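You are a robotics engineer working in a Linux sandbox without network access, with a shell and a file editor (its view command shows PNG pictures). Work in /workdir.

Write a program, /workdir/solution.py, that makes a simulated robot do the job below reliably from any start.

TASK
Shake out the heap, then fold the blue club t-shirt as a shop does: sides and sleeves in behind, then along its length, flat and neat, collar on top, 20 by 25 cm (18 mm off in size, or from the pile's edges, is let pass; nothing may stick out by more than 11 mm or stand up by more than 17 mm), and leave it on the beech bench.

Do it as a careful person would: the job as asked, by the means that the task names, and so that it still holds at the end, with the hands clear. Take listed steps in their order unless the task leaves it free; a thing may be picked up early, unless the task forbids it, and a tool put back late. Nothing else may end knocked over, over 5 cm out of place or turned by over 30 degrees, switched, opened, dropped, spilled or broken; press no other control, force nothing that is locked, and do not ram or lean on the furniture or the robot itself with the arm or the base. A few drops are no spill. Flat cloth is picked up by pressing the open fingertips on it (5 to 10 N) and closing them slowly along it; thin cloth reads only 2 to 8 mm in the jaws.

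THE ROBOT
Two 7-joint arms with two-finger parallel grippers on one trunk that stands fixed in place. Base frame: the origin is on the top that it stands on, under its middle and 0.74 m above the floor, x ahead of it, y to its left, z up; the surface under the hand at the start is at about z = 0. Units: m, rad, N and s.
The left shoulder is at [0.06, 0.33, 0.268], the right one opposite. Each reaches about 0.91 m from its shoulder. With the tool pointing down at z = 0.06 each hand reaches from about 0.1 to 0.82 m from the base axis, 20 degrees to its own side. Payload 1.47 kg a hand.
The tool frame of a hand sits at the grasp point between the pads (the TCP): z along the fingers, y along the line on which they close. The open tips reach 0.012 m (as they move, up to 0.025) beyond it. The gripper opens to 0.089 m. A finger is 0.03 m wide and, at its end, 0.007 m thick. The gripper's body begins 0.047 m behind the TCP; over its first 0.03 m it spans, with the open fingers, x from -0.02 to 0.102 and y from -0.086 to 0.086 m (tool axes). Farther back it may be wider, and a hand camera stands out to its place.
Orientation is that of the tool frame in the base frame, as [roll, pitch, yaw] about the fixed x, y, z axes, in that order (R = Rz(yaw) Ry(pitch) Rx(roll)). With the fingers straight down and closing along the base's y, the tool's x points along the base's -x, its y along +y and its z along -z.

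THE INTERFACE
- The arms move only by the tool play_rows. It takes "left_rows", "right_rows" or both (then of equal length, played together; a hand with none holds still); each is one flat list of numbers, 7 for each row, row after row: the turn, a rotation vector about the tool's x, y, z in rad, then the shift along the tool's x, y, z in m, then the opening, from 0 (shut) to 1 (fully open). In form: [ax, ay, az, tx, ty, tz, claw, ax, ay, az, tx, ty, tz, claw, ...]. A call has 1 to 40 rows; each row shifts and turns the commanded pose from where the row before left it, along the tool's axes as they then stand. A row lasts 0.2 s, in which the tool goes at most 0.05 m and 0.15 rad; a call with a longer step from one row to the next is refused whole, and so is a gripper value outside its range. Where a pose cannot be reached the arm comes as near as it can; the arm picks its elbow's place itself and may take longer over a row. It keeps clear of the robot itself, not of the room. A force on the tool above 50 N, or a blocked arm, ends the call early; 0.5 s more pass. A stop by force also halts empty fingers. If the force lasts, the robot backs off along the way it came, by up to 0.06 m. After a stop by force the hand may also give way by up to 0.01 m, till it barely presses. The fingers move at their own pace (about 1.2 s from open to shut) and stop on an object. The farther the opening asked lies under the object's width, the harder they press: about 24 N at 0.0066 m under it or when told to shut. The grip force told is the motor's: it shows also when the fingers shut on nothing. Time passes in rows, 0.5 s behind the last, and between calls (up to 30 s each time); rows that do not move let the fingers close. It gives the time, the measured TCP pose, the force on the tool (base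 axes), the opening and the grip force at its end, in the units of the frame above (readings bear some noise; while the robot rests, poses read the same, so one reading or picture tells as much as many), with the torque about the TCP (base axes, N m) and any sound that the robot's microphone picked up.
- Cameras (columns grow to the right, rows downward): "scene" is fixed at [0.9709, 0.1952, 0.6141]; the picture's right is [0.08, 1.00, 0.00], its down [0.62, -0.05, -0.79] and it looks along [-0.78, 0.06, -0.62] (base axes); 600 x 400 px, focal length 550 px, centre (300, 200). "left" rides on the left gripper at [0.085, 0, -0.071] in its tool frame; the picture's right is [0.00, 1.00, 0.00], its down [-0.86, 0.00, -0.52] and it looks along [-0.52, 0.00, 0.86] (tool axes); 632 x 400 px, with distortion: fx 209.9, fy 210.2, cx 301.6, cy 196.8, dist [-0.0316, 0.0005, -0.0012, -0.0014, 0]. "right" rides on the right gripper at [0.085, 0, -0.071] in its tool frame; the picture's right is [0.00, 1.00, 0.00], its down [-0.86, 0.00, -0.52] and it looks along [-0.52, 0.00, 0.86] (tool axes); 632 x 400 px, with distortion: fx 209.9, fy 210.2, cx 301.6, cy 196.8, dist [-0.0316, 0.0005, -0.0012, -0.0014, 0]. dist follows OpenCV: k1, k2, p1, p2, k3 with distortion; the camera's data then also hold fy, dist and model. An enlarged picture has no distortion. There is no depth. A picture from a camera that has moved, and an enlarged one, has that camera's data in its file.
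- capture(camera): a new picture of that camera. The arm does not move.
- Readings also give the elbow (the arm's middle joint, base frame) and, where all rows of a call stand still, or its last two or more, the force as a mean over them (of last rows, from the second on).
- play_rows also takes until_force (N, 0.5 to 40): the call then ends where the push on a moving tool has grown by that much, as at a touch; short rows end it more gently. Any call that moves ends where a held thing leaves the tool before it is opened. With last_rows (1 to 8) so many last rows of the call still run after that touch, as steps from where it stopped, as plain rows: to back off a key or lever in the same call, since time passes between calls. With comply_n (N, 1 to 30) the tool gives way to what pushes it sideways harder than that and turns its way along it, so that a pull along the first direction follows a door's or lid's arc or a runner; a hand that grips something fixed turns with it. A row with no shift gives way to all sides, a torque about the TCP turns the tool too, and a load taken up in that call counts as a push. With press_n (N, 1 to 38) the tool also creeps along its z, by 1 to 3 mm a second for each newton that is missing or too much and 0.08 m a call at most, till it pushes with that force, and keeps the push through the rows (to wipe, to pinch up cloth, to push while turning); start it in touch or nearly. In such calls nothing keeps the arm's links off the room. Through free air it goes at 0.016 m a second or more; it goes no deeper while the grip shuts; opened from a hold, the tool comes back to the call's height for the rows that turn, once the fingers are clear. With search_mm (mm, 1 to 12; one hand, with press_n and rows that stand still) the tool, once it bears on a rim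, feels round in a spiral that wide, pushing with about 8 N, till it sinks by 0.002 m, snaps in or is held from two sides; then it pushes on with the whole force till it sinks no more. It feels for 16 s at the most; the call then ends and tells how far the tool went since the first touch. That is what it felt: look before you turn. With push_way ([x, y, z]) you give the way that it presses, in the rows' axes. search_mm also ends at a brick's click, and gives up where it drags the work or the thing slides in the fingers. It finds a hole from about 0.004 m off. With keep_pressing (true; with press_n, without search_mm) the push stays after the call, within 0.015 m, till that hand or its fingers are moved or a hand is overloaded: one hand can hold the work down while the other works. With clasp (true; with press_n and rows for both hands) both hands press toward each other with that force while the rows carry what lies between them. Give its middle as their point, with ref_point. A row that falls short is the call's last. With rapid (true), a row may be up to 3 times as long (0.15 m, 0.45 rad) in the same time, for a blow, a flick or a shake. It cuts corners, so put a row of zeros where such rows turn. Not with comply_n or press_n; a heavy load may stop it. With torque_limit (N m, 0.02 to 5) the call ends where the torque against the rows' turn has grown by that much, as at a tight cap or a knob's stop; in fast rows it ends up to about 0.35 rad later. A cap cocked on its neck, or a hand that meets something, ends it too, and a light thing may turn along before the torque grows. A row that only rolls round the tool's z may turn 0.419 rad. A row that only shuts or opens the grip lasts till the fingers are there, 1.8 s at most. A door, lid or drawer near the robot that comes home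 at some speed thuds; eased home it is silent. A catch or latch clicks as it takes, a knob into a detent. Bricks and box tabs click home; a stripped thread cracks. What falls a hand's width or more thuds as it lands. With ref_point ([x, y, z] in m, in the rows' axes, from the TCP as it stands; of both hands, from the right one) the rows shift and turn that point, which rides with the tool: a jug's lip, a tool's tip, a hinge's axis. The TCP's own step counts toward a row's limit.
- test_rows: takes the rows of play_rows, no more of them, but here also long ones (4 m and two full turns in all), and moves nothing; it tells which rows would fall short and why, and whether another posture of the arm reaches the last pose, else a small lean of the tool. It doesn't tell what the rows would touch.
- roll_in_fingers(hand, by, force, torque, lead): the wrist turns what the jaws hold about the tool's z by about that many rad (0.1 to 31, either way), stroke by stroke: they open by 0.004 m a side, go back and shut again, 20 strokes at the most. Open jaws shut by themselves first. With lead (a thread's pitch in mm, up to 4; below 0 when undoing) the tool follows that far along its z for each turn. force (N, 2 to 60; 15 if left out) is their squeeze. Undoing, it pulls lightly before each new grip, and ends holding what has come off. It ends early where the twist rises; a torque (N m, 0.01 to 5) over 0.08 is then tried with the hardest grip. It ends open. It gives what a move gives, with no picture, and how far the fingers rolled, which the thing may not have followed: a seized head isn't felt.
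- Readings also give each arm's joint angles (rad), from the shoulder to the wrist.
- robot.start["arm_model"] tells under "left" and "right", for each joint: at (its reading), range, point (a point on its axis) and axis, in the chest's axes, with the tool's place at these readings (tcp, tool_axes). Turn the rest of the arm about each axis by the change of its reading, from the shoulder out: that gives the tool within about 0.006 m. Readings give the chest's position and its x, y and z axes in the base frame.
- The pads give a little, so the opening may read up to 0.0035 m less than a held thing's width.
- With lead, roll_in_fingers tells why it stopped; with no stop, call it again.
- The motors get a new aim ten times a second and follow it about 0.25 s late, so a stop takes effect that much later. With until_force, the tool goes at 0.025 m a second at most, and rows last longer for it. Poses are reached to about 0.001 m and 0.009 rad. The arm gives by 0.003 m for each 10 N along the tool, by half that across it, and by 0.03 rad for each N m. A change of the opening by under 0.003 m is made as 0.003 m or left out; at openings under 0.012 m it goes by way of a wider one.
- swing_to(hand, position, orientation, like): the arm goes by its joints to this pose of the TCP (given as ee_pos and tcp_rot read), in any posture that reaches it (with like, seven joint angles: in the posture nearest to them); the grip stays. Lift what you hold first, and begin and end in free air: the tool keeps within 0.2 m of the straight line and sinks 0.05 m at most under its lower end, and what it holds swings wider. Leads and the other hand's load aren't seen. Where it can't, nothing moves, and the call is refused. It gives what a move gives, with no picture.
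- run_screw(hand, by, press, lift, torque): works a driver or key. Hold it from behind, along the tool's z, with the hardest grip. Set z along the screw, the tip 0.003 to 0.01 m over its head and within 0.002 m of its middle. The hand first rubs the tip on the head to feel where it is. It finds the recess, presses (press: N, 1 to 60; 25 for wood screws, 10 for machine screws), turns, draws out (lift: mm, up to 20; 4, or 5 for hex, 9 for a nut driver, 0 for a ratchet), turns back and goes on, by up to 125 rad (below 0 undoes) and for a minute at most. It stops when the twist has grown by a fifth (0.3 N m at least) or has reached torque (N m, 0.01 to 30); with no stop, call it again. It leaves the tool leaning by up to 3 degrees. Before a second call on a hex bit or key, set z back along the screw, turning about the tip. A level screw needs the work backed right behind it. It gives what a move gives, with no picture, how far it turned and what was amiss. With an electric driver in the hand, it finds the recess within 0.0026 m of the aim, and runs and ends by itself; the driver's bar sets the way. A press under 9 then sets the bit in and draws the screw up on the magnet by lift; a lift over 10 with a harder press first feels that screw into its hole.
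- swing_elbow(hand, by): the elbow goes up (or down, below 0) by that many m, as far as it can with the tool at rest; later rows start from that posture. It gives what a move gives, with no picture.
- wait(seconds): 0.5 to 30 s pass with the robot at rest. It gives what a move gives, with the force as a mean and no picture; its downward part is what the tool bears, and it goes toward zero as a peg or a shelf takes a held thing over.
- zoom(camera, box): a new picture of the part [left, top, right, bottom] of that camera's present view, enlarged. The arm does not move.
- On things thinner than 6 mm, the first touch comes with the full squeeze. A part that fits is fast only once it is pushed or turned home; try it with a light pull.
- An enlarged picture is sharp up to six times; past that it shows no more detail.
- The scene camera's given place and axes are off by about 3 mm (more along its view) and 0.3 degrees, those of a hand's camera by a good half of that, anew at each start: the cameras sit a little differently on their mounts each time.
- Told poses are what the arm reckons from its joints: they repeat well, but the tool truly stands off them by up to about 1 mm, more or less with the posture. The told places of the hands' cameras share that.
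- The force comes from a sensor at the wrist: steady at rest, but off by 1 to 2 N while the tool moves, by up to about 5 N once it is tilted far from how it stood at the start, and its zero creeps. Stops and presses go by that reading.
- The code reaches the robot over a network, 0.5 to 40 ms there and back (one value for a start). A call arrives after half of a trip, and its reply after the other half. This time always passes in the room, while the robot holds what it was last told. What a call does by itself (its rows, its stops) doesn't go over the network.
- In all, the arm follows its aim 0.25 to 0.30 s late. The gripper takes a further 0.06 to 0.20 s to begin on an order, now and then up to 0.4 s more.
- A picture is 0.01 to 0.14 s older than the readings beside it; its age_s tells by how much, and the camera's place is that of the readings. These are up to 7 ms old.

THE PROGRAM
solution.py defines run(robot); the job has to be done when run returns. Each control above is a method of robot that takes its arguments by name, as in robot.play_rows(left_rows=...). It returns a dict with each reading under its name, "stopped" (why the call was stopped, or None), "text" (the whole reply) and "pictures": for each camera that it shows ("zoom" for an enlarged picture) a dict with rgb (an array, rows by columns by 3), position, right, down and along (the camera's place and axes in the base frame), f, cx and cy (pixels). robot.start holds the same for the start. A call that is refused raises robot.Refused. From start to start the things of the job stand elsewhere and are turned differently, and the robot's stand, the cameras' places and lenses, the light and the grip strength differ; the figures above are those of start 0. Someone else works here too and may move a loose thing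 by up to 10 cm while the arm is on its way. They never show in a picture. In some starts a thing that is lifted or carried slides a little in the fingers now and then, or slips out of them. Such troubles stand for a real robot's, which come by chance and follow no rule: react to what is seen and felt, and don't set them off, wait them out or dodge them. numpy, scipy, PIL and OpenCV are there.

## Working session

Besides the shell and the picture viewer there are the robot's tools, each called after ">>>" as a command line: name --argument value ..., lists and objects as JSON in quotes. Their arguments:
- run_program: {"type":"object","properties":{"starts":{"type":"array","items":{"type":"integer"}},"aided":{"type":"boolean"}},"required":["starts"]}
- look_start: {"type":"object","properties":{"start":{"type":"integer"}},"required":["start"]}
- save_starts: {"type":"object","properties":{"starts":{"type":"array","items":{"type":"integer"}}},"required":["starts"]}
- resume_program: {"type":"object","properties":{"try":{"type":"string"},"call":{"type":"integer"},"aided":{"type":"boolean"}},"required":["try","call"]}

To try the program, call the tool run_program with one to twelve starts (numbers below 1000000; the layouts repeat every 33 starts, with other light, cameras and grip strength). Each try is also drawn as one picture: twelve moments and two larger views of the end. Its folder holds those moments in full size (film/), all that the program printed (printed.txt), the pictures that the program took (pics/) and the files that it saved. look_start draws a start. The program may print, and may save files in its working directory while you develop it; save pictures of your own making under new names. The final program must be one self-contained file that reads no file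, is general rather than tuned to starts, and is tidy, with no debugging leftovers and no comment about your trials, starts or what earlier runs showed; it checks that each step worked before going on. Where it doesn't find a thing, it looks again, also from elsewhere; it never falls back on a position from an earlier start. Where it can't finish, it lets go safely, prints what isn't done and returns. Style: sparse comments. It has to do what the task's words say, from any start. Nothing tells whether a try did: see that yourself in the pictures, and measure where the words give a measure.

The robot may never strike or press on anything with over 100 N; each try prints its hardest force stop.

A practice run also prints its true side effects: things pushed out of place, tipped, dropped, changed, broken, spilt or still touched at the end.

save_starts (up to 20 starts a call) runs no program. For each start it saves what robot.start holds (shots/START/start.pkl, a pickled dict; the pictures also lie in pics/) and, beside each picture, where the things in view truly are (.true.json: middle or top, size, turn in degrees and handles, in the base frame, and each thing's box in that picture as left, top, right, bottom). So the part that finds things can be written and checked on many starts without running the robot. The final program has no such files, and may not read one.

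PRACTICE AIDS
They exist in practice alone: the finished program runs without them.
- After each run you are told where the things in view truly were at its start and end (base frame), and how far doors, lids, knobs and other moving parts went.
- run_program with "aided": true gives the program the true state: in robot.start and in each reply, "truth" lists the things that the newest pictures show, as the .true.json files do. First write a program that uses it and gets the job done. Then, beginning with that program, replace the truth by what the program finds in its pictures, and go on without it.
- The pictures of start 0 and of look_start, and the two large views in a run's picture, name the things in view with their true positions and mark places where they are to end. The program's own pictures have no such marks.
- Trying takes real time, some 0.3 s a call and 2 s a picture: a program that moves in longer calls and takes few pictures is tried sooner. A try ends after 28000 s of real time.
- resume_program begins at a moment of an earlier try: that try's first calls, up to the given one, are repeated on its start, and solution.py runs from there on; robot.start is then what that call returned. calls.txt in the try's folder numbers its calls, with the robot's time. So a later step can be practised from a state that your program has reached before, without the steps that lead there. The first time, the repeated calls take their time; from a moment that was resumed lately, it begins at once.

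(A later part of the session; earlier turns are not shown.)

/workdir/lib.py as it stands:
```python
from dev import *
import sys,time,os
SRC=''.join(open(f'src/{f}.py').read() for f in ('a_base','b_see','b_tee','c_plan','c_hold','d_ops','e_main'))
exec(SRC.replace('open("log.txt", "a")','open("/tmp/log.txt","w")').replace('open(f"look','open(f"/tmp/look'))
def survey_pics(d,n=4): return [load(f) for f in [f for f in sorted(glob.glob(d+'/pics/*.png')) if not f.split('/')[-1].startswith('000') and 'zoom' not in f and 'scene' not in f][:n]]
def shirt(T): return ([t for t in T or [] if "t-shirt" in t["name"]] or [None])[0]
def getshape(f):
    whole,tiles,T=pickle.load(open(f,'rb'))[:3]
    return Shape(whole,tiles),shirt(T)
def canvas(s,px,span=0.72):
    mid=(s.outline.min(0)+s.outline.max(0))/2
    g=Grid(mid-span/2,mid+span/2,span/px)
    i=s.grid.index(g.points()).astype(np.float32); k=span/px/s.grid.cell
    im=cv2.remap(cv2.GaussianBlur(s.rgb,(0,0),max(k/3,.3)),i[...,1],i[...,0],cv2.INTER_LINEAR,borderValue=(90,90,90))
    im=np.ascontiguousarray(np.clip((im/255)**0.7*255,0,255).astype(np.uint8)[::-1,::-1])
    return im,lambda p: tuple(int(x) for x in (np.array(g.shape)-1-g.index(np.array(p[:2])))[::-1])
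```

```bash
cd /workdir && cat src/b_tee.py && cat exp0.py && cat t_st.py
```

```text
def resample(points, step):
    run = np.r_[0, np.cumsum(norm(np.diff(points, axis=0)))]
    return np.stack([np.interp(np.arange(0, run[-1], step), run, points[:, k]) for k in (0, 1)], 1)


def outward(ring, reach):
    return -perp(unit(np.roll(ring, -reach, 0) - np.roll(ring, reach, 0)))


def mirrored(half):
    return np.r_[half, half[::-1] * [-1, 1]]


# The shirt laid flat, as (across, up from the middle of the hem).
HEM, ARMPIT, CUFF, SLEEVE, SEAM, COLLAR, NECK = map(np.array, (
    (0.177, 0), (0.177, 0.291), (0.211, 0.279), (0.267, 0.371), (0.149, 0.451), (0.053, 0.494), (0, 0.477)))
TEE = mirrored(np.array([(0, 0), HEM, ARMPIT, CUFF, SLEEVE, SEAM, (0.066, 0.478), COLLAR, (0.027, 0.481), NECK]))
TEE_AREA = 0.181
TEE_RING = resample(TEE, 0.006)
TEE_OUT = outward(TEE_RING, 1)
TEE_GRID = Grid((-0.6, -0.4), (0.6, 0.9), 0.004)
TEE_DEPTH = TEE_GRID.depth(cv2.fillPoly(np.zeros(TEE_GRID.shape, np.uint8), [np.rint(TEE_GRID.index(TEE)[:, ::-1]).astype(int)], 1) > 0)


def on_print(uv):
    """How near points of the front lie to its lettering and to its rings."""
    text = norm(np.maximum(np.abs(uv - [0, 0.269]) - [0.07, 0.013], 0))
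    rings = np.abs(norm(np.abs(uv - [0, 0.349]) - 0.028) - 0.02)
    cross = norm(np.maximum(np.abs(uv - [0, 0.349]) - 0.03, 0))
    return np.minimum(text, cross + 0.004), rings


class Tee:
    """The flat shirt's outline put at some place and turn on what is seen."""

    def __init__(self, hem, up, right, front=False):
        self.hem, self.up, self.right, self.front = hem, up, right, front

    def other_side(self):
        return Tee(self.hem, self.up, -self.right, self.front)

    def at(self, uv):
        return self.hem + self.turned(uv)

    def turned(self, uv):
        uv = np.asarray(uv)
        return uv[..., :1] * self.right + uv[..., 1:] * self.up

    def own(self, xy):
        return (xy - self.hem) @ np.array([self.right, self.up]).T

    def match(self, shape, part, slack):
        """For points of the outline: how well the seen outline runs along them, and where."""
        points, out = self.at(TEE_RING[part]), self.turned(TEE_OUT[part])
        ring, ring_out = shape.outline[::2], shape.out[::2]
        misfit = (norm(points[:, None] - ring) / slack) ** 2 + (1 - out @ ring_out.T) / 0.1
        i = misfit.argmin(1)
        return np.exp(-0.5 * misfit[np.arange(len(i)), i]), ring[i]

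    def snug(self, shape, part=slice(None), slacks=(0.02, 0.015, 0.01, 0.01)):
        tee = self
        for slack in slacks:
            weight, seen = tee.match(shape, part, slack)
            points, out = tee.at(TEE_RING[part]), tee.turned(TEE_OUT[part])
            pivot = points.mean(0)
            rows = np.c_[out, dot(perp(points - pivot), out) / 0.1]
            step = np.linalg.solve(rows.T * weight @ rows + 0.5 * np.eye(3), rows.T * weight @ dot(seen - points, out))
            turn = step[2] / 0.1
            spin = np.array([way(turn), perp(way(turn))])
            tee = Tee(pivot + step[:2] + (tee.hem - pivot) @ spin, tee.up @ spin, tee.right @ spin, tee.front)
        return tee

    def rate(self, shape):
        self.fits = self.match(shape, slice(None), 0.01)[0]
        self.spill = (TEE_GRID.at(TEE_DEPTH, self.own(shape.cells)) < -0.015).mean() * shape.area
        white, orange = on_print(self.own(shape.white))[0], on_print(self.own(shape.orange))[1]
        self.printed = (np.exp(-(white / 0.01) ** 2).sum() + np.exp(-(orange / 0.008) ** 2).sum()) * 0.004 ** 2
        self.front = self.printed > 0.0003
        self.score = (0.006 * (self.fits * np.where(TEE_RING[:, 1] > 0.27, 1.3, 1)).sum() - 12 * self.spill
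                      + 150 * self.printed)
        return self.score


def recognise(shape):
    """The place of the flat outline that explains the picture best."""
    grid = Grid(shape.middle - 0.6, shape.middle + 0.6, 0.008)
    ring, out = shape.outline[::3], shape.out[::3]
    found = []
    for turn in np.radians(np.arange(0, 360, 5)):
        tee = Tee(np.zeros(2), way(turn), -perp(way(turn)))
        i, j = np.nonzero(out @ tee.turned(TEE_OUT).T > 0.96)
        cells = np.clip(np.rint(grid.index(ring[i] - tee.at(TEE_RING[j]))).astype(int), 0, min(grid.shape) - 1)
        votes = np.zeros(grid.shape, np.float32)
        np.add.at(votes, tuple(cells.T), 1)
        votes = cv2.GaussianBlur(votes, (0, 0), 1.2)
        peaks = np.argwhere((votes == ndimage.maximum_filter(votes, 5)) & (votes > 0.4 * votes.max()))
        for peak in sorted(peaks, key=lambda p: -votes[tuple(p)])[:6]:
            found.append(Tee(grid.xy(peak), tee.up, tee.right))
    found = [tee.snug(shape) for tee in sorted(found, key=lambda t: -t.rate(shape))[:30]]
    return max(found, key=lambda t: t.rate(shape))


class Stub:
    tub = None
    def tub_moved(self, pics): return False


def snap(arms, xy, half=(60, 40)):
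    pic = SCENE[0] if SCENE else arms.picture("scene")
    SCENE[:] = [pic]
    c = np.clip(project(pic, np.r_[xy, 0.02]), half, (600 - half[0], 400 - half[1]))
    arms.zoom("scene", [*(c - half), *(c + half)])
SCENE = []


def flip_test(H, edges, toward, yaws, nip, lip, carry, letgo, watch):
    """carry/letgo: per hand lists of (t, z, tilt, claw)"""
    arms = H.arms
    def at(h, t, z, tilt, claw):
        if z > 0.1: return lifted(airborne(h, edges[h] + t * toward, z, yaws[h]), claw=claw)
        return pose(edges[h] + t * toward, z, yaws[h], -tilt * toward, claw)
    grips = {h: Grip(edges[h] + (lip + nip / 2) * toward, perp(toward), nip / 2 * toward, claw=nip / 0.089) for h in HANDS}
    arms.play({h: [lifted(arms.pose(h), claw=nip / 0.089)] for h in HANDS})
    H.pinch({h: at(h, lip + nip / 2, 0.008, 0, nip / 0.089) for h in HANDS}, grips)
    for stage, step in [(carry, 0.03), *letgo]:
        arms.move({h: [at(h, *w) for w in stage[h]] for h in HANDS}, step)
        if watch is not None: snap(arms, watch)
        [arms.picture(h) for h in HANDS]


def arc(F, t0, z, tilt, r=0.007):
    R = F - t0
    e = F + r + np.sqrt(max((R - 2.14 * r) ** 2 - (z - 2 * r) ** 2, 0))
    return [(t0 + 0.4 * R, 0.45 * R + 0.004, 0, 0), (F, 0.85 * R + 0.004, tilt / 2, 0), (F + 0.6 * (e - F), 0.5 * R + z / 2, tilt, 0), (e, z, tilt, 0)], e



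def stereo_pair(H, centre, hand, tag):
    arms = H.arms
    pics = []
    out = unit(centre - SHOULDER[hand])
    arms.travel({other(hand): resting(other(hand))})
    for s in (-1, 1):
        p = pose(centre - 0.02 * out + s * 0.06 * perp(out), 0.3, heading(out), 0.4 * out, 1)
        if s < 0: arms.travel({hand: p})
        else: arms.move({hand: [p]})
        whole = arms.picture(hand)
        c = project(whole, np.r_[centre, 0.02])
        px = project(whole, np.c_[centre + 0.17 * way(np.arange(12) * np.pi / 6), np.full(12, 0.02)])
        half = max(np.ptp(px[:, 1]) / 2, np.ptp(px[:, 0]) / 2 / 1.58)
        c = (px.min(0) + px.max(0)) / 2
        pics.append(arms.zoom(hand, np.clip([*(c - [half * 1.58, half]), *(c + [half * 1.58, half])], 0, [632, 400, 632, 400])))
    pickle.dump((pics, centre, getattr(arms, "truth", None)), open(f"stereo_{tag}.pkl", "wb"))
    t = [t for t in arms.truth if "t-shirt" in t["name"]][0]
    c = np.array(t["corners"])[:, :2]
    note("EXP", tag, "top", t["top_z"], "sides", norm(c - np.roll(c, 1, 0)), t["own_corners"], t["neck"])


def second(H, sleeve_claw=0.0):
    arms = H.arms
    edges = {"left": np.array([0.574, 0.179]), "right": np.array([0.23, 0.093])}
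    toward = np.array([-0.01, -1.0])
    F = {"left": 0.163, "right": 0.08}
    nip, lip = 0.03, 0.004
    Z = {"left": 0.018, "right": 0.014}
    A = {h: arc(F[h], nip + lip, Z[h], 0) for h in HANDS}
    def at(h, t, z, tilt, claw):
        if z > 0.1: return lifted(airborne(h, edges[h] + t * toward, z, -0.01), claw=claw)
        return pose(edges[h] + t * toward, z, -0.01, -tilt * toward, claw)
    grips = {h: Grip(edges[h] + (lip + nip / 2) * toward, perp(toward), nip / 2 * toward, claw=nip / 0.089) for h in HANDS}
    arms.play({h: [lifted(arms.pose(h), claw=nip / 0.089)] for h in HANDS})
    pinch2(H, {h: at(h, lip + nip / 2, 0.008, 0, nip / 0.089) for h in HANDS}, grips, sleeve_claw)
    arms.move({h: [at(h, *w[:3], sleeve_claw) for w in A[h][0]] for h in HANDS}, 0.03)
    note("EXP gaps", [arms.gap(h) for h in HANDS], [arms.state[h + "_grasp_force"] for h in HANDS])
    arms.move({h: [at(h, A[h][1] + 0.006, Z[h], 0, 0.18)] for h in HANDS}, 0.03)
    arms.move({h: [at(h, *w) for w in [(A[h][1] + 0.035, Z[h], 0, 0.18), (A[h][1] + 0.065, Z[h] + 0.003, 0, 0.18), (A[h][1] + 0.07, 0.16, 0, 0.18)]] for h in HANDS}, 0.02)
    H.spot = np.array([0.45, -0.08])


def pinch2(self, poses, grips, shut):
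    arms = self.arms
    arms.move({h: [lifted(p, p[2] + 0.04), p] for h, p in poses.items()})
    count = 1 + int(max(norm(g.shift) for g in grips.values()) / 0.0072)
    paths = {}
    for hand, grip in grips.items():
        p = arms.pose(hand)
        paths[hand] = [p] * 4 + [pose(p[:2] + t * grip.shift, p[2], p[3], p[4:6], (1 - t) * p[6] + t * shut)
                                 for t in np.linspace(0, 1, count + 1)[1:]]
    arms.play(paths, press_n=PRESS)
    note("EXP pinched", [arms.gap(h) for h in HANDS], [arms.state[h + "_grasp_force"] for h in HANDS])


def half(H, shape, nip=0.03, lip=0.004, low=0.03, extra=0.0, push=0.06, shut=0.0, inset=0.025):
    arms = H.arms
    box = Box(shape, np.array([1.0, 0]))
    note("STRIP", box.size, box.proud, box.filled)
    own, toward = box.outline, -box.up
    top = own[own[:, 1] > box.size[1] / 2 - 0.06]
    sides = own[np.abs(own[:, 1] - box.size[1] / 2 + 0.055) < 0.015, 0]
    edges = [box.at(u, top[np.argsort(np.abs(top[:, 0] - u))[:5], 1].max()) for u in (sides.min() + inset, sides.max() - inset)]
    edges = dict(zip(HANDS, sorted(edges, key=lambda e: -e[1])))
    hem, collar = box.at(0, -box.size[1] / 2), box.at(0, top[:, 1].max())
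    yaw = {h: heading(SIDE[h] * perp(box.up)) for h in HANDS}
    def at(h, t, z, claw):
        xy = edges[h] + t * toward
        lean = airborne(h, xy, z)[4:6]
        ridge = way(yaw[h])
        return pose(xy, z, yaw[h], lean if z > 0.08 else ridge * dot(lean, ridge), claw)
    grips = {h: Grip(edges[h] + (lip + nip / 2) * toward, perp(toward), nip / 2 * toward, claw=nip / 0.089) for h in HANDS}
    H.go({h: pose(edges[h] + 0.02 * toward + SIDE[h] * 0.06 * perp(box.up), 0.16, yaw[h], airborne(h, edges[h], 0.16)[4:6], nip / 0.089) for h in HANDS})
    pinch2(H, {h: at(h, lip + nip / 2, 0.008, nip / 0.089) for h in HANDS}, grips, shut)
    t0 = lip + nip
    mid = (edges["left"] + edges["right"]) / 2
    slide = 0.11
    end = dot(hem - mid, toward) - slide - dot(mid + t0 * toward - collar, toward) + extra
    upper = 0.2
    arms.move({h: [at(h, t, z, shut) for t, z in ((t0, 0.1), (t0, 0.23), (end - upper, upper))] for h in HANDS}, 0.025)
    offsets = [d for d in (hem_offset(arms.picture(h), hem - slide * toward, toward) for h in HANDS) if d is not None]
    end += np.mean(offsets or [0])
    note("EXP end", end, offsets, hem - slide * toward + np.mean(offsets or [0]) * toward)
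    arms.move({h: [at(h, t, z, shut) for t, z in ((end - 0.45 * upper, 0.55 * upper + low / 2), (end - 0.03, low + 0.03), (end, low))] for h in HANDS}, 0.025)
    watch = mid + (end - 0.09) * toward
    snap(arms, watch, (105, 70)); [arms.picture(h) for h in HANDS]
    arms.move({h: [at(h, end + 0.006, low, 0.18)] for h in HANDS}, 0.03)
    snap(arms, watch, (105, 70)); [arms.picture(h) for h in HANDS]
    arms.move({h: [at(h, end + push / 2, low - 0.004, 0.18)] for h in HANDS}, 0.015)
    snap(arms, watch, (105, 70)); [arms.picture(h) for h in HANDS]
    arms.move({h: [at(h, end + push, low - 0.008, 0.18), lifted(at(h, end + push, 0.12, 0.18)) + np.r_[SIDE[h] * 0.03 * perp(box.up), np.zeros(5)]] for h in HANDS}, 0.02)
    snap(arms, watch, (105, 70)); [arms.picture(h) for h in HANDS]
    H.spot = watch


def pile(H, tag):
    shape = H.look()
    box = Box(shape, np.array([-1.0, 0]))
    note("PILE", box.size, box.proud, box.filled)
    stereo_pair(H, box.middle, "right", tag)
    return box

def pat(H, hand, points, yaw, claw=1.0, force=6):
    arms = H.arms
    def at(xy, z): return pose(xy, z, yaw, (0, 0), claw)
    arms.travel({hand: at(points[0], 0.12)})
    for xy in points:
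        arms.move({hand: [at(xy, 0.045), at(xy, 0.02)]})
        arms.move({hand: [at(xy, -0.014)]}, 0.005, until_force=force)
        note("EXP pat", arms.pose(hand)[:3], arms.force(hand))
        arms.move({hand: [at(xy, 0.045)]})
    arms.move({hand: [at(points[-1], 0.12)]})

def pat2(H, hand, points, yaw, claw=0.5, z=0.006):
    arms = H.arms
    def at(xy, z): return pose(xy, z, yaw, (0, 0), claw)
    arms.travel({hand: at(points[0], 0.12)})
    for xy in points:
        arms.move({hand: [at(xy, 0.045), at(xy, 0.02), at(xy, z), at(xy, z)]})
        note("EXP pat", arms.pose(hand)[:3], arms.force(hand))
        arms.move({hand: [at(xy, 0.045)]})
    arms.move({hand: [at(points[-1], 0.12)]})
from t_looks import *
def grain(pic):
    light = logs(pic["rgb"], 1.0).sum(-1)
    return light - cv2.GaussianBlur(light, (0, 0), 6)
def heights(pics, grid, levels=np.arange(-0.004, 0.08, 0.001), win=4):
    grains = [grain(p) for p in pics]
    xy = grid.points()
    match = []
    mean = lambda a: cv2.GaussianBlur(a, (0, 0), win)
    for z in levels:
        a, b = (sample(g, grid.pixels(p, z)) for g, p in zip(grains, pics))
        a, b = a / np.sqrt(mean(a * a) + 1e-6), b / np.sqrt(mean(b * b) + 1e-6)
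        match.append(mean(np.clip(a * b, -2, 2)))
    match = np.array(match)
    return levels[match.argmax(0)], match.max(0)
if __name__=='__main__':
    ims=[]
    for f in sys.argv[1:]:
        pics,c,T=pickle.load(open(f,'rb'))
        g=Grid(c-0.16,c+0.16,0.001)
        t=time.time(); z,m=heights(pics,g); print(time.time()-t)
        xy=g.points()
        px=(project(pics[0],np.dstack([xy,z]))-.5).astype(np.float32)
        rgb=sample(pics[0]['rgb'],px)
        blue=blueness(rgb)>0.1
        blue=ndimage.binary_fill_holes(blue)
        ins=morph(blue,cv2.MORPH_ERODE,6)
        print(f,'wood',np.median(z[~blue&(m>.3)]),'match',np.median(m[ins]),'z pct',np.percentile(z[ins&(m>.3)],(5,25,50,75,95,99,100)).round(3),shirt(T)['top_z'])
        col_=cv2.applyColorMap(np.clip(z/0.05*255,0,255).astype(np.uint8),cv2.COLORMAP_TURBO)[...,::-1]
        col_=col_*(m>.25)[...,None]
        ims+=[cv2.resize(np.ascontiguousarray(x[::-1,::-1]).astype(np.uint8),(480,480)) for x in (np.clip((rgb/255)**.7*255,0,255),col_)]
    save(grid(ims,4 if len(ims)>2 else 2),'pics/s.png')
```

```bash
cd /workdir && cat mock.py t_mock.py && cat exp_cur.py | tail -80; cat t_sites.py; ls runs | tail -20
```

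```text
"""kinematic stand-in robot, only to catch python errors"""
from dev import *
import sys
from scipy.spatial.transform import Rotation as Ro
class Refused(Exception): pass
class Mock:
    Refused=Refused
    def __init__(s,run,start,paint):
        s.start=pickle.load(open(f'shots/{start}/start.pkl','rb'))
        s.st={k:v for k,v in s.start.items() if k!='pictures'}
        s.survey=[]
        s.paint=paint; s.n=0; s.yaw={}
        for h,sg in (('left',1),('right',-1)):
            p=np.array(s.st[h+'_ee_pos']); s.yaw[h]=np.arctan2(p[1]-.33*sg,p[0]-.06)+sg*s.st[h+'_joint angles'][6]
    def fr(s,h): return np.array(s.st[h+'_ee_pos']),Ro.from_euler('xyz',s.st[h+'_tcp_rot']).as_matrix()
    def reply(s,**k):
        d=dict(s.st); d.update(stopped=None,text='',pictures={}); d.update(k); return d
    def play_rows(s,left_rows=None,right_rows=None,rapid=False,**o):
        for h,rows,sg in (('left',left_rows,1),('right',right_rows,-1)):
            if rows is None: continue
            rows=np.array(rows).reshape(-1,7); assert len(rows)<=40 and np.isfinite(rows).all()
            p,R=s.fr(h)
            for r in rows:
                k=3 if rapid else 1
                assert np.linalg.norm(r[:3])<=.15*k+1e-6 and np.linalg.norm(r[3:6])<=.05*k+1e-6,(h,r)
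                assert 0<=r[6]<=1
                p=p+R@r[3:6]; s.yaw[h]+=(R@r[:3])[2]; R=R@Ro.from_rotvec(r[:3]).as_matrix()
            s.st[h+'_ee_pos']=list(p); s.st[h+'_tcp_rot']=list(Ro.from_matrix(R).as_euler('xyz'))
            s.st[h+'_finger_gap']=max(rows[-1,6]*.089,.002)
            s.st[h+'_joint angles']=[0,-.3,0,1.9,0,1.4,sg*(s.yaw[h]-np.arctan2(p[1]-.33*sg,p[0]-.06))]
        s.st['clock']+=.2*len(left_rows or right_rows)/7+.5
        return s.reply()
    def test_rows(s,**k): return s.reply()
    def wait(s,seconds): s.st['clock']+=seconds; return s.reply()
    def swing_to(s,hand,position,orientation,like):
        s.st[hand+'_ee_pos']=list(position); s.st[hand+'_tcp_rot']=list(orientation); s.st[hand+'_joint angles']=list(like); sg=1 if hand=='left' else -1
        assert abs(like[6])<3.05
        s.yaw[hand]=np.arctan2(position[1]-.33*sg,position[0]-.06)+sg*like[6]; s.st['clock']+=2.5
        return s.reply()
    def swing_elbow(s,**k): return s.reply()
    def cam(s,h):
        p,R=s.fr(h)
        return dict(position=p+R@[.085,0,-.071],right=R@[0,1.,0],down=R@[-.856,0,-.517],along=R@[-.517,0,.856],f=210.,cx=301.6,cy=196.8)
    def render(s,c):
        v,u=np.indices((400,632))+.5
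        d=c['along']+((u-c['cx'])/c['f'])[...,None]*c['right']+((v-c['cy'])/c['f'])[...,None]*c['down']
        t=(0.004-c['position'][2])/np.minimum(d[...,2],-1e-3)
        c['rgb']=s.paint(s,(c['position']+t[...,None]*d)[...,:2]); return c
    def capture(s,camera):
        if camera!='scene' and s.survey: pic=s.survey.pop(0)
        else: s.n+=1; pic=s.render(s.cam('left' if camera=='scene' else camera))
        return s.reply(pictures={camera:pic},**({'truth':s.truth} if hasattr(s,'truth') else {}))
    def zoom(s,camera,box):
        assert box[0]>=0 and box[1]>=0 and box[2]<=632 and box[3]<=400,box
        c=s.cam(camera); k=min(632/(box[2]-box[0]),400/(box[3]-box[1]))
        c.update(f=210*k,cx=316+(301.6-(box[0]+box[2])/2)*k,cy=200+(196.8-(box[1]+box[3])/2)*k)
        return s.reply(pictures={'zoom':s.render(c)})
# follows each operation geometrically, to check the planner and the face logic
from t_brk import *
import lib
from mock import Mock
import random
def poly(r,uv): return r.o+np.asarray(uv)@r.M
def paint(r,xy):
    m=np.zeros((2000,2000,3),np.uint8); m[:]=(200,170,120)
    I=lambda p:((p+1)*1000).astype(np.int32)
    cv2.fillPoly(m,[I(poly(r,r.P))],(40,70,150))
    if r.pr and np.linalg.det(r.M)>0:
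        for u in np.arange(-.07,.07,.007): cv2.line(m,I(poly(r,(u,.257))),I(poly(r,(u,.281))),(235,235,240),3)
        for u in (-.028,.028):
            for v in (-.028,.028): cv2.circle(m,I(poly(r,(u,.349+v))),20,(230,140,40),6)
    i=np.clip((xy+1)*1000,0,1999).astype(int)
    return m[i[...,1],i[...,0]]
def put(r,pl,pr,L,R,behind,inner):
    e=unit(pl-pr); n=perp(e)*np.sign(dot(perp(e),inner-pl))
    r.M=np.array([e,n]).T@np.array([unit(L-R),behind]); r.o=(L+R)/2-(pl+pr)/2@r.M
def go(a,seed):
    st=int(a.split('start')[1].split(':')[0]); lib.RNG=np.random.default_rng(seed); lib.AGAIN=False
    rng=random.Random(seed); r=Mock(None,st,paint); f=Folder(r); B=f.bench=bench6(a); f.slides=9; f.spot=B.grid.points()[B.shirt].mean(0); B.tub_moved=lambda p:False
    r.P=np.array([way(a)*(.08+.03*(k%2)) for k,a in enumerate(np.arange(0,6.28,.628)+rng.random())]); r.M=np.eye(2); r.o=f.spot; r.pr=False
    frames=[]
    def frame(txt,pts):
        v=np.ascontiguousarray(np.dstack([B.solid*120,B.free*120,B.free*0]).astype(np.uint8)); P=lambda p: tuple(int(x) for x in B.grid.index(p)[::-1])
        cv2.fillPoly(v,[np.array([P(p) for p in poly(r,r.P)])],(90,130,255) if np.linalg.det(r.M)>0 else (40,60,160))
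        for k,(p,c) in enumerate(zip(pts,((255,255,255),(255,255,0),(255,255,255),(255,255,0)))): cv2.circle(v,P(p),3,c,-1 if k>1 else 1)
        v=np.ascontiguousarray(v[::-1,::-1][25:205,65:295]); cv2.putText(v,txt,(2,12),0,.45,(255,255,255),1); frames.append(v)
    lc=f.lay_cone
    def lay_cone(hand,pts):
        lc(hand,pts); b=unit(pts[3][:2]-pts[-1][:2]); r.M=np.array([-perp(b),b]); r.o=pts[-1][:2]; r.P=np.array([(0,-.02),(.06,.25),(.06,.4),(0,.5),(-.06,.4),(-.06,.25)]); r.pr=False; frame(f'{st} cone {hand}',[pts[0][:2]])
    f.lay_cone=lay_cone; c=f.carry; fl=f.flip
    def carry(hold,place):
        if not c(hold,place): return False
        L,R=f.held; behind=place.trail; G=hold.grips
        own=[(g.xy-r.o)@np.linalg.inv(r.M) for g in G.values()]
        if hold.kind=='blind':
            s=rng.choice((1,-1)); ends=[HEM*[s,1]+[-.01*s,.02],SLEEVE*[-s,1]+[.03*s,-.01]]; rng.shuffle(ends)
            put(r,*ends,L,R,behind,SLEEVE*[s,1]); r.P=np.array([HEM,ARMPIT,CUFF,SLEEVE,SEAM,(.066,.478),COLLAR,NECK,COLLAR*[-1,1],(-.066,.478),SEAM*[-1,1],SLEEVE*[-1,1]])*[s,1]; r.pr=True
        else:
            put(r,*own,L-CREST*behind,R-CREST*behind,behind,np.array([0,.25])); s=np.sign(own[0][0]); r.s=s
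            r.P=np.c_[s*np.minimum(s*TEE[:,0],max(abs(own[0][0]),abs(own[1][0]))),TEE[:,1]]
        frame(f'{hold.kind} {getattr(hold,"sort","")} {place[0]:.2f}'.replace("'",''),[G['left'].xy,G['right'].xy,L,R]); return True
    def flip(fold,plan):
        if not fl(fold,plan): return False
        if fold.kind=='second': r.P=np.c_[np.clip(TEE[:,0],-.1,.1),TEE[:,1]]
        else:
            r.M=r.M*[[1],[-1]]; r.o=fold.hem-np.array([0,.494])@r.M; r.P=np.array([(-.1,.247),(.1,.247),(.1,.494),(-.1,.494)])
        frame(f'{fold.kind} {plan.cost:.2f}',[plan.ways[h][i][:2] for i in (0,-1) for h in HANDS]); return True
    f.carry=carry; f.flip=flip; f.side_views=lambda:0; lib.MOST_MOVES=10
    t=time.time(); ok=f.work(); print(a,seed,ok,f.done[1:],round(r.st['clock']),round(time.time()-t),flush=True)
    return (frames+[frames[0]*0]*8)[:8]
ims=[]
for a in sys.argv[1:]:
    a,seed=a.split('/'); ims+=go('014_start'+a,int(seed))
save(grid(ims,8))
        p = arms.pose(hand)
        paths[hand] = [p] * 4 + [pose(p[:2] + t * grip.shift, p[2], p[3], p[4:6], (1 - t) * p[6] + t * shut)
                                 for t in np.linspace(0, 1, count + 1)[1:]]
    arms.play(paths, press_n=PRESS)
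    note("EXP pinched", [arms.gap(h) for h in HANDS], [arms.state[h + "_grasp_force"] for h in HANDS])


def half(H, shape, nip=0.03, lip=0.004, low=0.03, extra=0.0, push=0.06, shut=0.0, inset=0.025):
    arms = H.arms
    box = Box(shape, np.array([1.0, 0]))
    note("STRIP", box.size, box.proud, box.filled)
    own, toward = box.outline, -box.up
    top = own[own[:, 1] > box.size[1] / 2 - 0.06]
    sides = own[np.abs(own[:, 1] - box.size[1] / 2 + 0.055) < 0.015, 0]
    edges = [box.at(u, top[np.argsort(np.abs(top[:, 0] - u))[:5], 1].max()) for u in (sides.min() + inset, sides.max() - inset)]
    edges = dict(zip(HANDS, sorted(edges, key=lambda e: -e[1])))
    hem, collar = box.at(0, -box.size[1] / 2), box.at(0, top[:, 1].max())
    yaw = {h: heading(SIDE[h] * perp(box.up)) for h in HANDS}
    def at(h, t, z, claw):
        xy = edges[h] + t * toward
        lean = airborne(h, xy, z)[4:6]
        ridge = way(yaw[h])
        return pose(xy, z, yaw[h], lean if z > 0.08 else ridge * dot(lean, ridge), claw)
    grips = {h: Grip(edges[h] + (lip + nip / 2) * toward, perp(toward), nip / 2 * toward, claw=nip / 0.089) for h in HANDS}
    H.go({h: pose(edges[h] + 0.02 * toward + SIDE[h] * 0.06 * perp(box.up), 0.16, yaw[h], airborne(h, edges[h], 0.16)[4:6], nip / 0.089) for h in HANDS})
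    pinch2(H, {h: at(h, lip + nip / 2, 0.008, nip / 0.089) for h in HANDS}, grips, shut)
    t0 = lip + nip
    mid = (edges["left"] + edges["right"]) / 2
    slide = 0.11
    end = dot(hem - mid, toward) - slide - dot(mid + t0 * toward - collar, toward) + extra
    upper = 0.2
    arms.move({h: [at(h, t, z, shut) for t, z in ((t0, 0.1), (t0, 0.23), (end - upper, upper))] for h in HANDS}, 0.025)
    offsets = [d for d in (hem_offset(arms.picture(h), hem - slide * toward, toward) for h in HANDS) if d is not None]
    end += np.mean(offsets or [0])
    note("EXP end", end, offsets, hem - slide * toward + np.mean(offsets or [0]) * toward)
    arms.move({h: [at(h, t, z, shut) for t, z in ((end - 0.45 * upper, 0.55 * upper + low / 2), (end - 0.03, low + 0.03), (end, low))] for h in HANDS}, 0.025)
    watch = mid + (end - 0.09) * toward
    snap(arms, watch, (105, 70)); [arms.picture(h) for h in HANDS]
    arms.move({h: [at(h, end + 0.006, low, 0.18)] for h in HANDS}, 0.03)
    snap(arms, watch, (105, 70)); [arms.picture(h) for h in HANDS]
    arms.move({h: [at(h, end + push / 2, low - 0.004, 0.18)] for h in HANDS}, 0.015)
    snap(arms, watch, (105, 70)); [arms.picture(h) for h in HANDS]
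    arms.move({h: [at(h, end + push, low - 0.008, 0.18), lifted(at(h, end + push, 0.12, 0.18)) + np.r_[SIDE[h] * 0.03 * perp(box.up), np.zeros(5)]] for h in HANDS}, 0.02)
    snap(arms, watch, (105, 70)); [arms.picture(h) for h in HANDS]
    H.spot = watch


def pile(H, tag):
    shape = H.look()
    box = Box(shape, np.array([-1.0, 0]))
    note("PILE", box.size, box.proud, box.filled)
    stereo_pair(H, box.middle, "right", tag)
    return box

def pat(H, hand, points, yaw, claw=1.0, force=6):
    arms = H.arms
    def at(xy, z): return pose(xy, z, yaw, (0, 0), claw)
    arms.travel({hand: at(points[0], 0.12)})
    for xy in points:
        arms.move({hand: [at(xy, 0.045), at(xy, 0.02)]})
        arms.move({hand: [at(xy, -0.014)]}, 0.005, until_force=force)
        note("EXP pat", arms.pose(hand)[:3], arms.force(hand))
        arms.move({hand: [at(xy, 0.045)]})
    arms.move({hand: [at(points[-1], 0.12)]})

def pat2(H, hand, points, yaw, claw=0.5, z=0.006):
    arms = H.arms
    def at(xy, z): return pose(xy, z, yaw, (0, 0), claw)
    arms.travel({hand: at(points[0], 0.12)})
    for xy in points:
        arms.move({hand: [at(xy, 0.045), at(xy, 0.02), at(xy, z), at(xy, z)]})
        note("EXP pat", arms.pose(hand)[:3], arms.force(hand))
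        arms.move({hand: [at(xy, 0.045)]})
    arms.move({hand: [at(points[-1], 0.12)]})
def run(robot):
    H = Handler(robot); H.bench = Stub()
    H.spot = np.array([0.43, -0.08])
    up = way(0.07); c = np.array([0.551, -0.068])
    pat2(H, "right", [c - a * up + b * perp(up) for a, b in ((0.06, 0.05), (0.06, -0.05), (0.014, -0.062), (0.014, 0), (0.014, 0.062))], 0.07, 0.5)
    pile(H, "pat")
from lib import *
from t_map import true_bench
def bench_of(d):
    c='/tmp/bench2_%s.pkl'%d.replace('/','_')
    if os.path.exists(c):
        B=Bench.__new__(Bench); B.__dict__=pickle.load(open(c,'rb')); B.grid=Grid(*WORLD,.005); return B
    B=Bench(survey_pics(d)); pickle.dump({k:v for k,v in B.__dict__.items() if k!='grid'},open(c,'wb')); return B
def moved(B,to):
    import copy; B=copy.copy(B); xy=B.grid.points()
    was=beyond_tub(xy-B.tub[0],B.tub[1])<.06; now=beyond_tub(xy-to,B.tub[1])<.004
    B.free=(B.free|was&B.top)&~(beyond_tub(xy-to,B.tub[1])<.012); B.solid=B.solid&~was|now
    B.room_field,B.air_field=B.grid.depth(B.free),B.grid.depth(~B.solid); B.tub=[to,B.tub[1]]; return B
def park(B):
    goals=B.tub_places(); plans=[]
    for cost,hand,first,last in plan_tub(B,goals):
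        c=cost-norm(goals-WORK_SPOT); plans.append((c.min(),cost[c.argmin()],hand,goals[c.argmin()]))
    return min(plans,key=lambda p:p[0])
def draw(B,txt,polys=()):
    v=np.ascontiguousarray(np.dstack([B.solid*120,B.free*120,B.free*0]).astype(np.uint8)); P=lambda p: tuple(int(x) for x in B.grid.index(p)[::-1])
    for pts,c in polys: cv2.fillPoly(v,[np.array([P(p) for p in pts])],c)
    v=np.ascontiguousarray(v[::-1,::-1][20:250,40:350]); cv2.putText(v,txt,(2,12),0,.45,(255,255,255),1); return v
def best_site(B,site):
    for hand,s in itertools.product(HANDS,(1,-1)):
        tee=Tee(np.zeros(2),np.array([0,1.0]),np.array([s,0.0]),True)
        ends=[Grip(tee.at(own),tee.up,own=own) for own in (TOP_EDGE-INSET,HEM_EDGE+INSET)]
        hold=FirstSide(*ends[::SIDE[hand]],tee)
        if hold.site==site: return hold.laid(plan_lay(B,hold)[0])
if __name__=='__main__':
    ims=[]
    for d in [d for a in sys.argv[1:] for d in sorted(glob.glob('runs/'+a))]:
        B=bench_of(d); t=time.time(); S=fold_sites(B); print(d,{k[0][0]+str(k[1]):round(float(v),3) for k,v in S.items()},round(time.time()-t,1))
        if min(S.values())>CRAMPED:
            p=park(B); B.tub_home=B.tub; B=moved(B,p[3]); S=fold_sites(B); print('   parked',p,B.tub_home[0],{k[0][0]+str(k[1]):round(float(v),3) for k,v in S.items()})
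        site=min(S,key=S.get); tee=best_site(B,site)
        ims.append(draw(B,'%s %s %.3f'%(d[14:],site,S[site]),[(tee.at(np.c_[np.maximum(TEE[:,0],-.1),TEE[:,1]]),(90,130,255))]))
    save(grid(ims,6))
015_start0
015_start1
015_start10
015_start11
015_start14
015_start2
015_start26
015_start28
015_start3
015_start4
015_start7
015_start9
016_start1
017_start1
018_start1
019_start1
020_start1
021_start1
022_start1
023_start1
```

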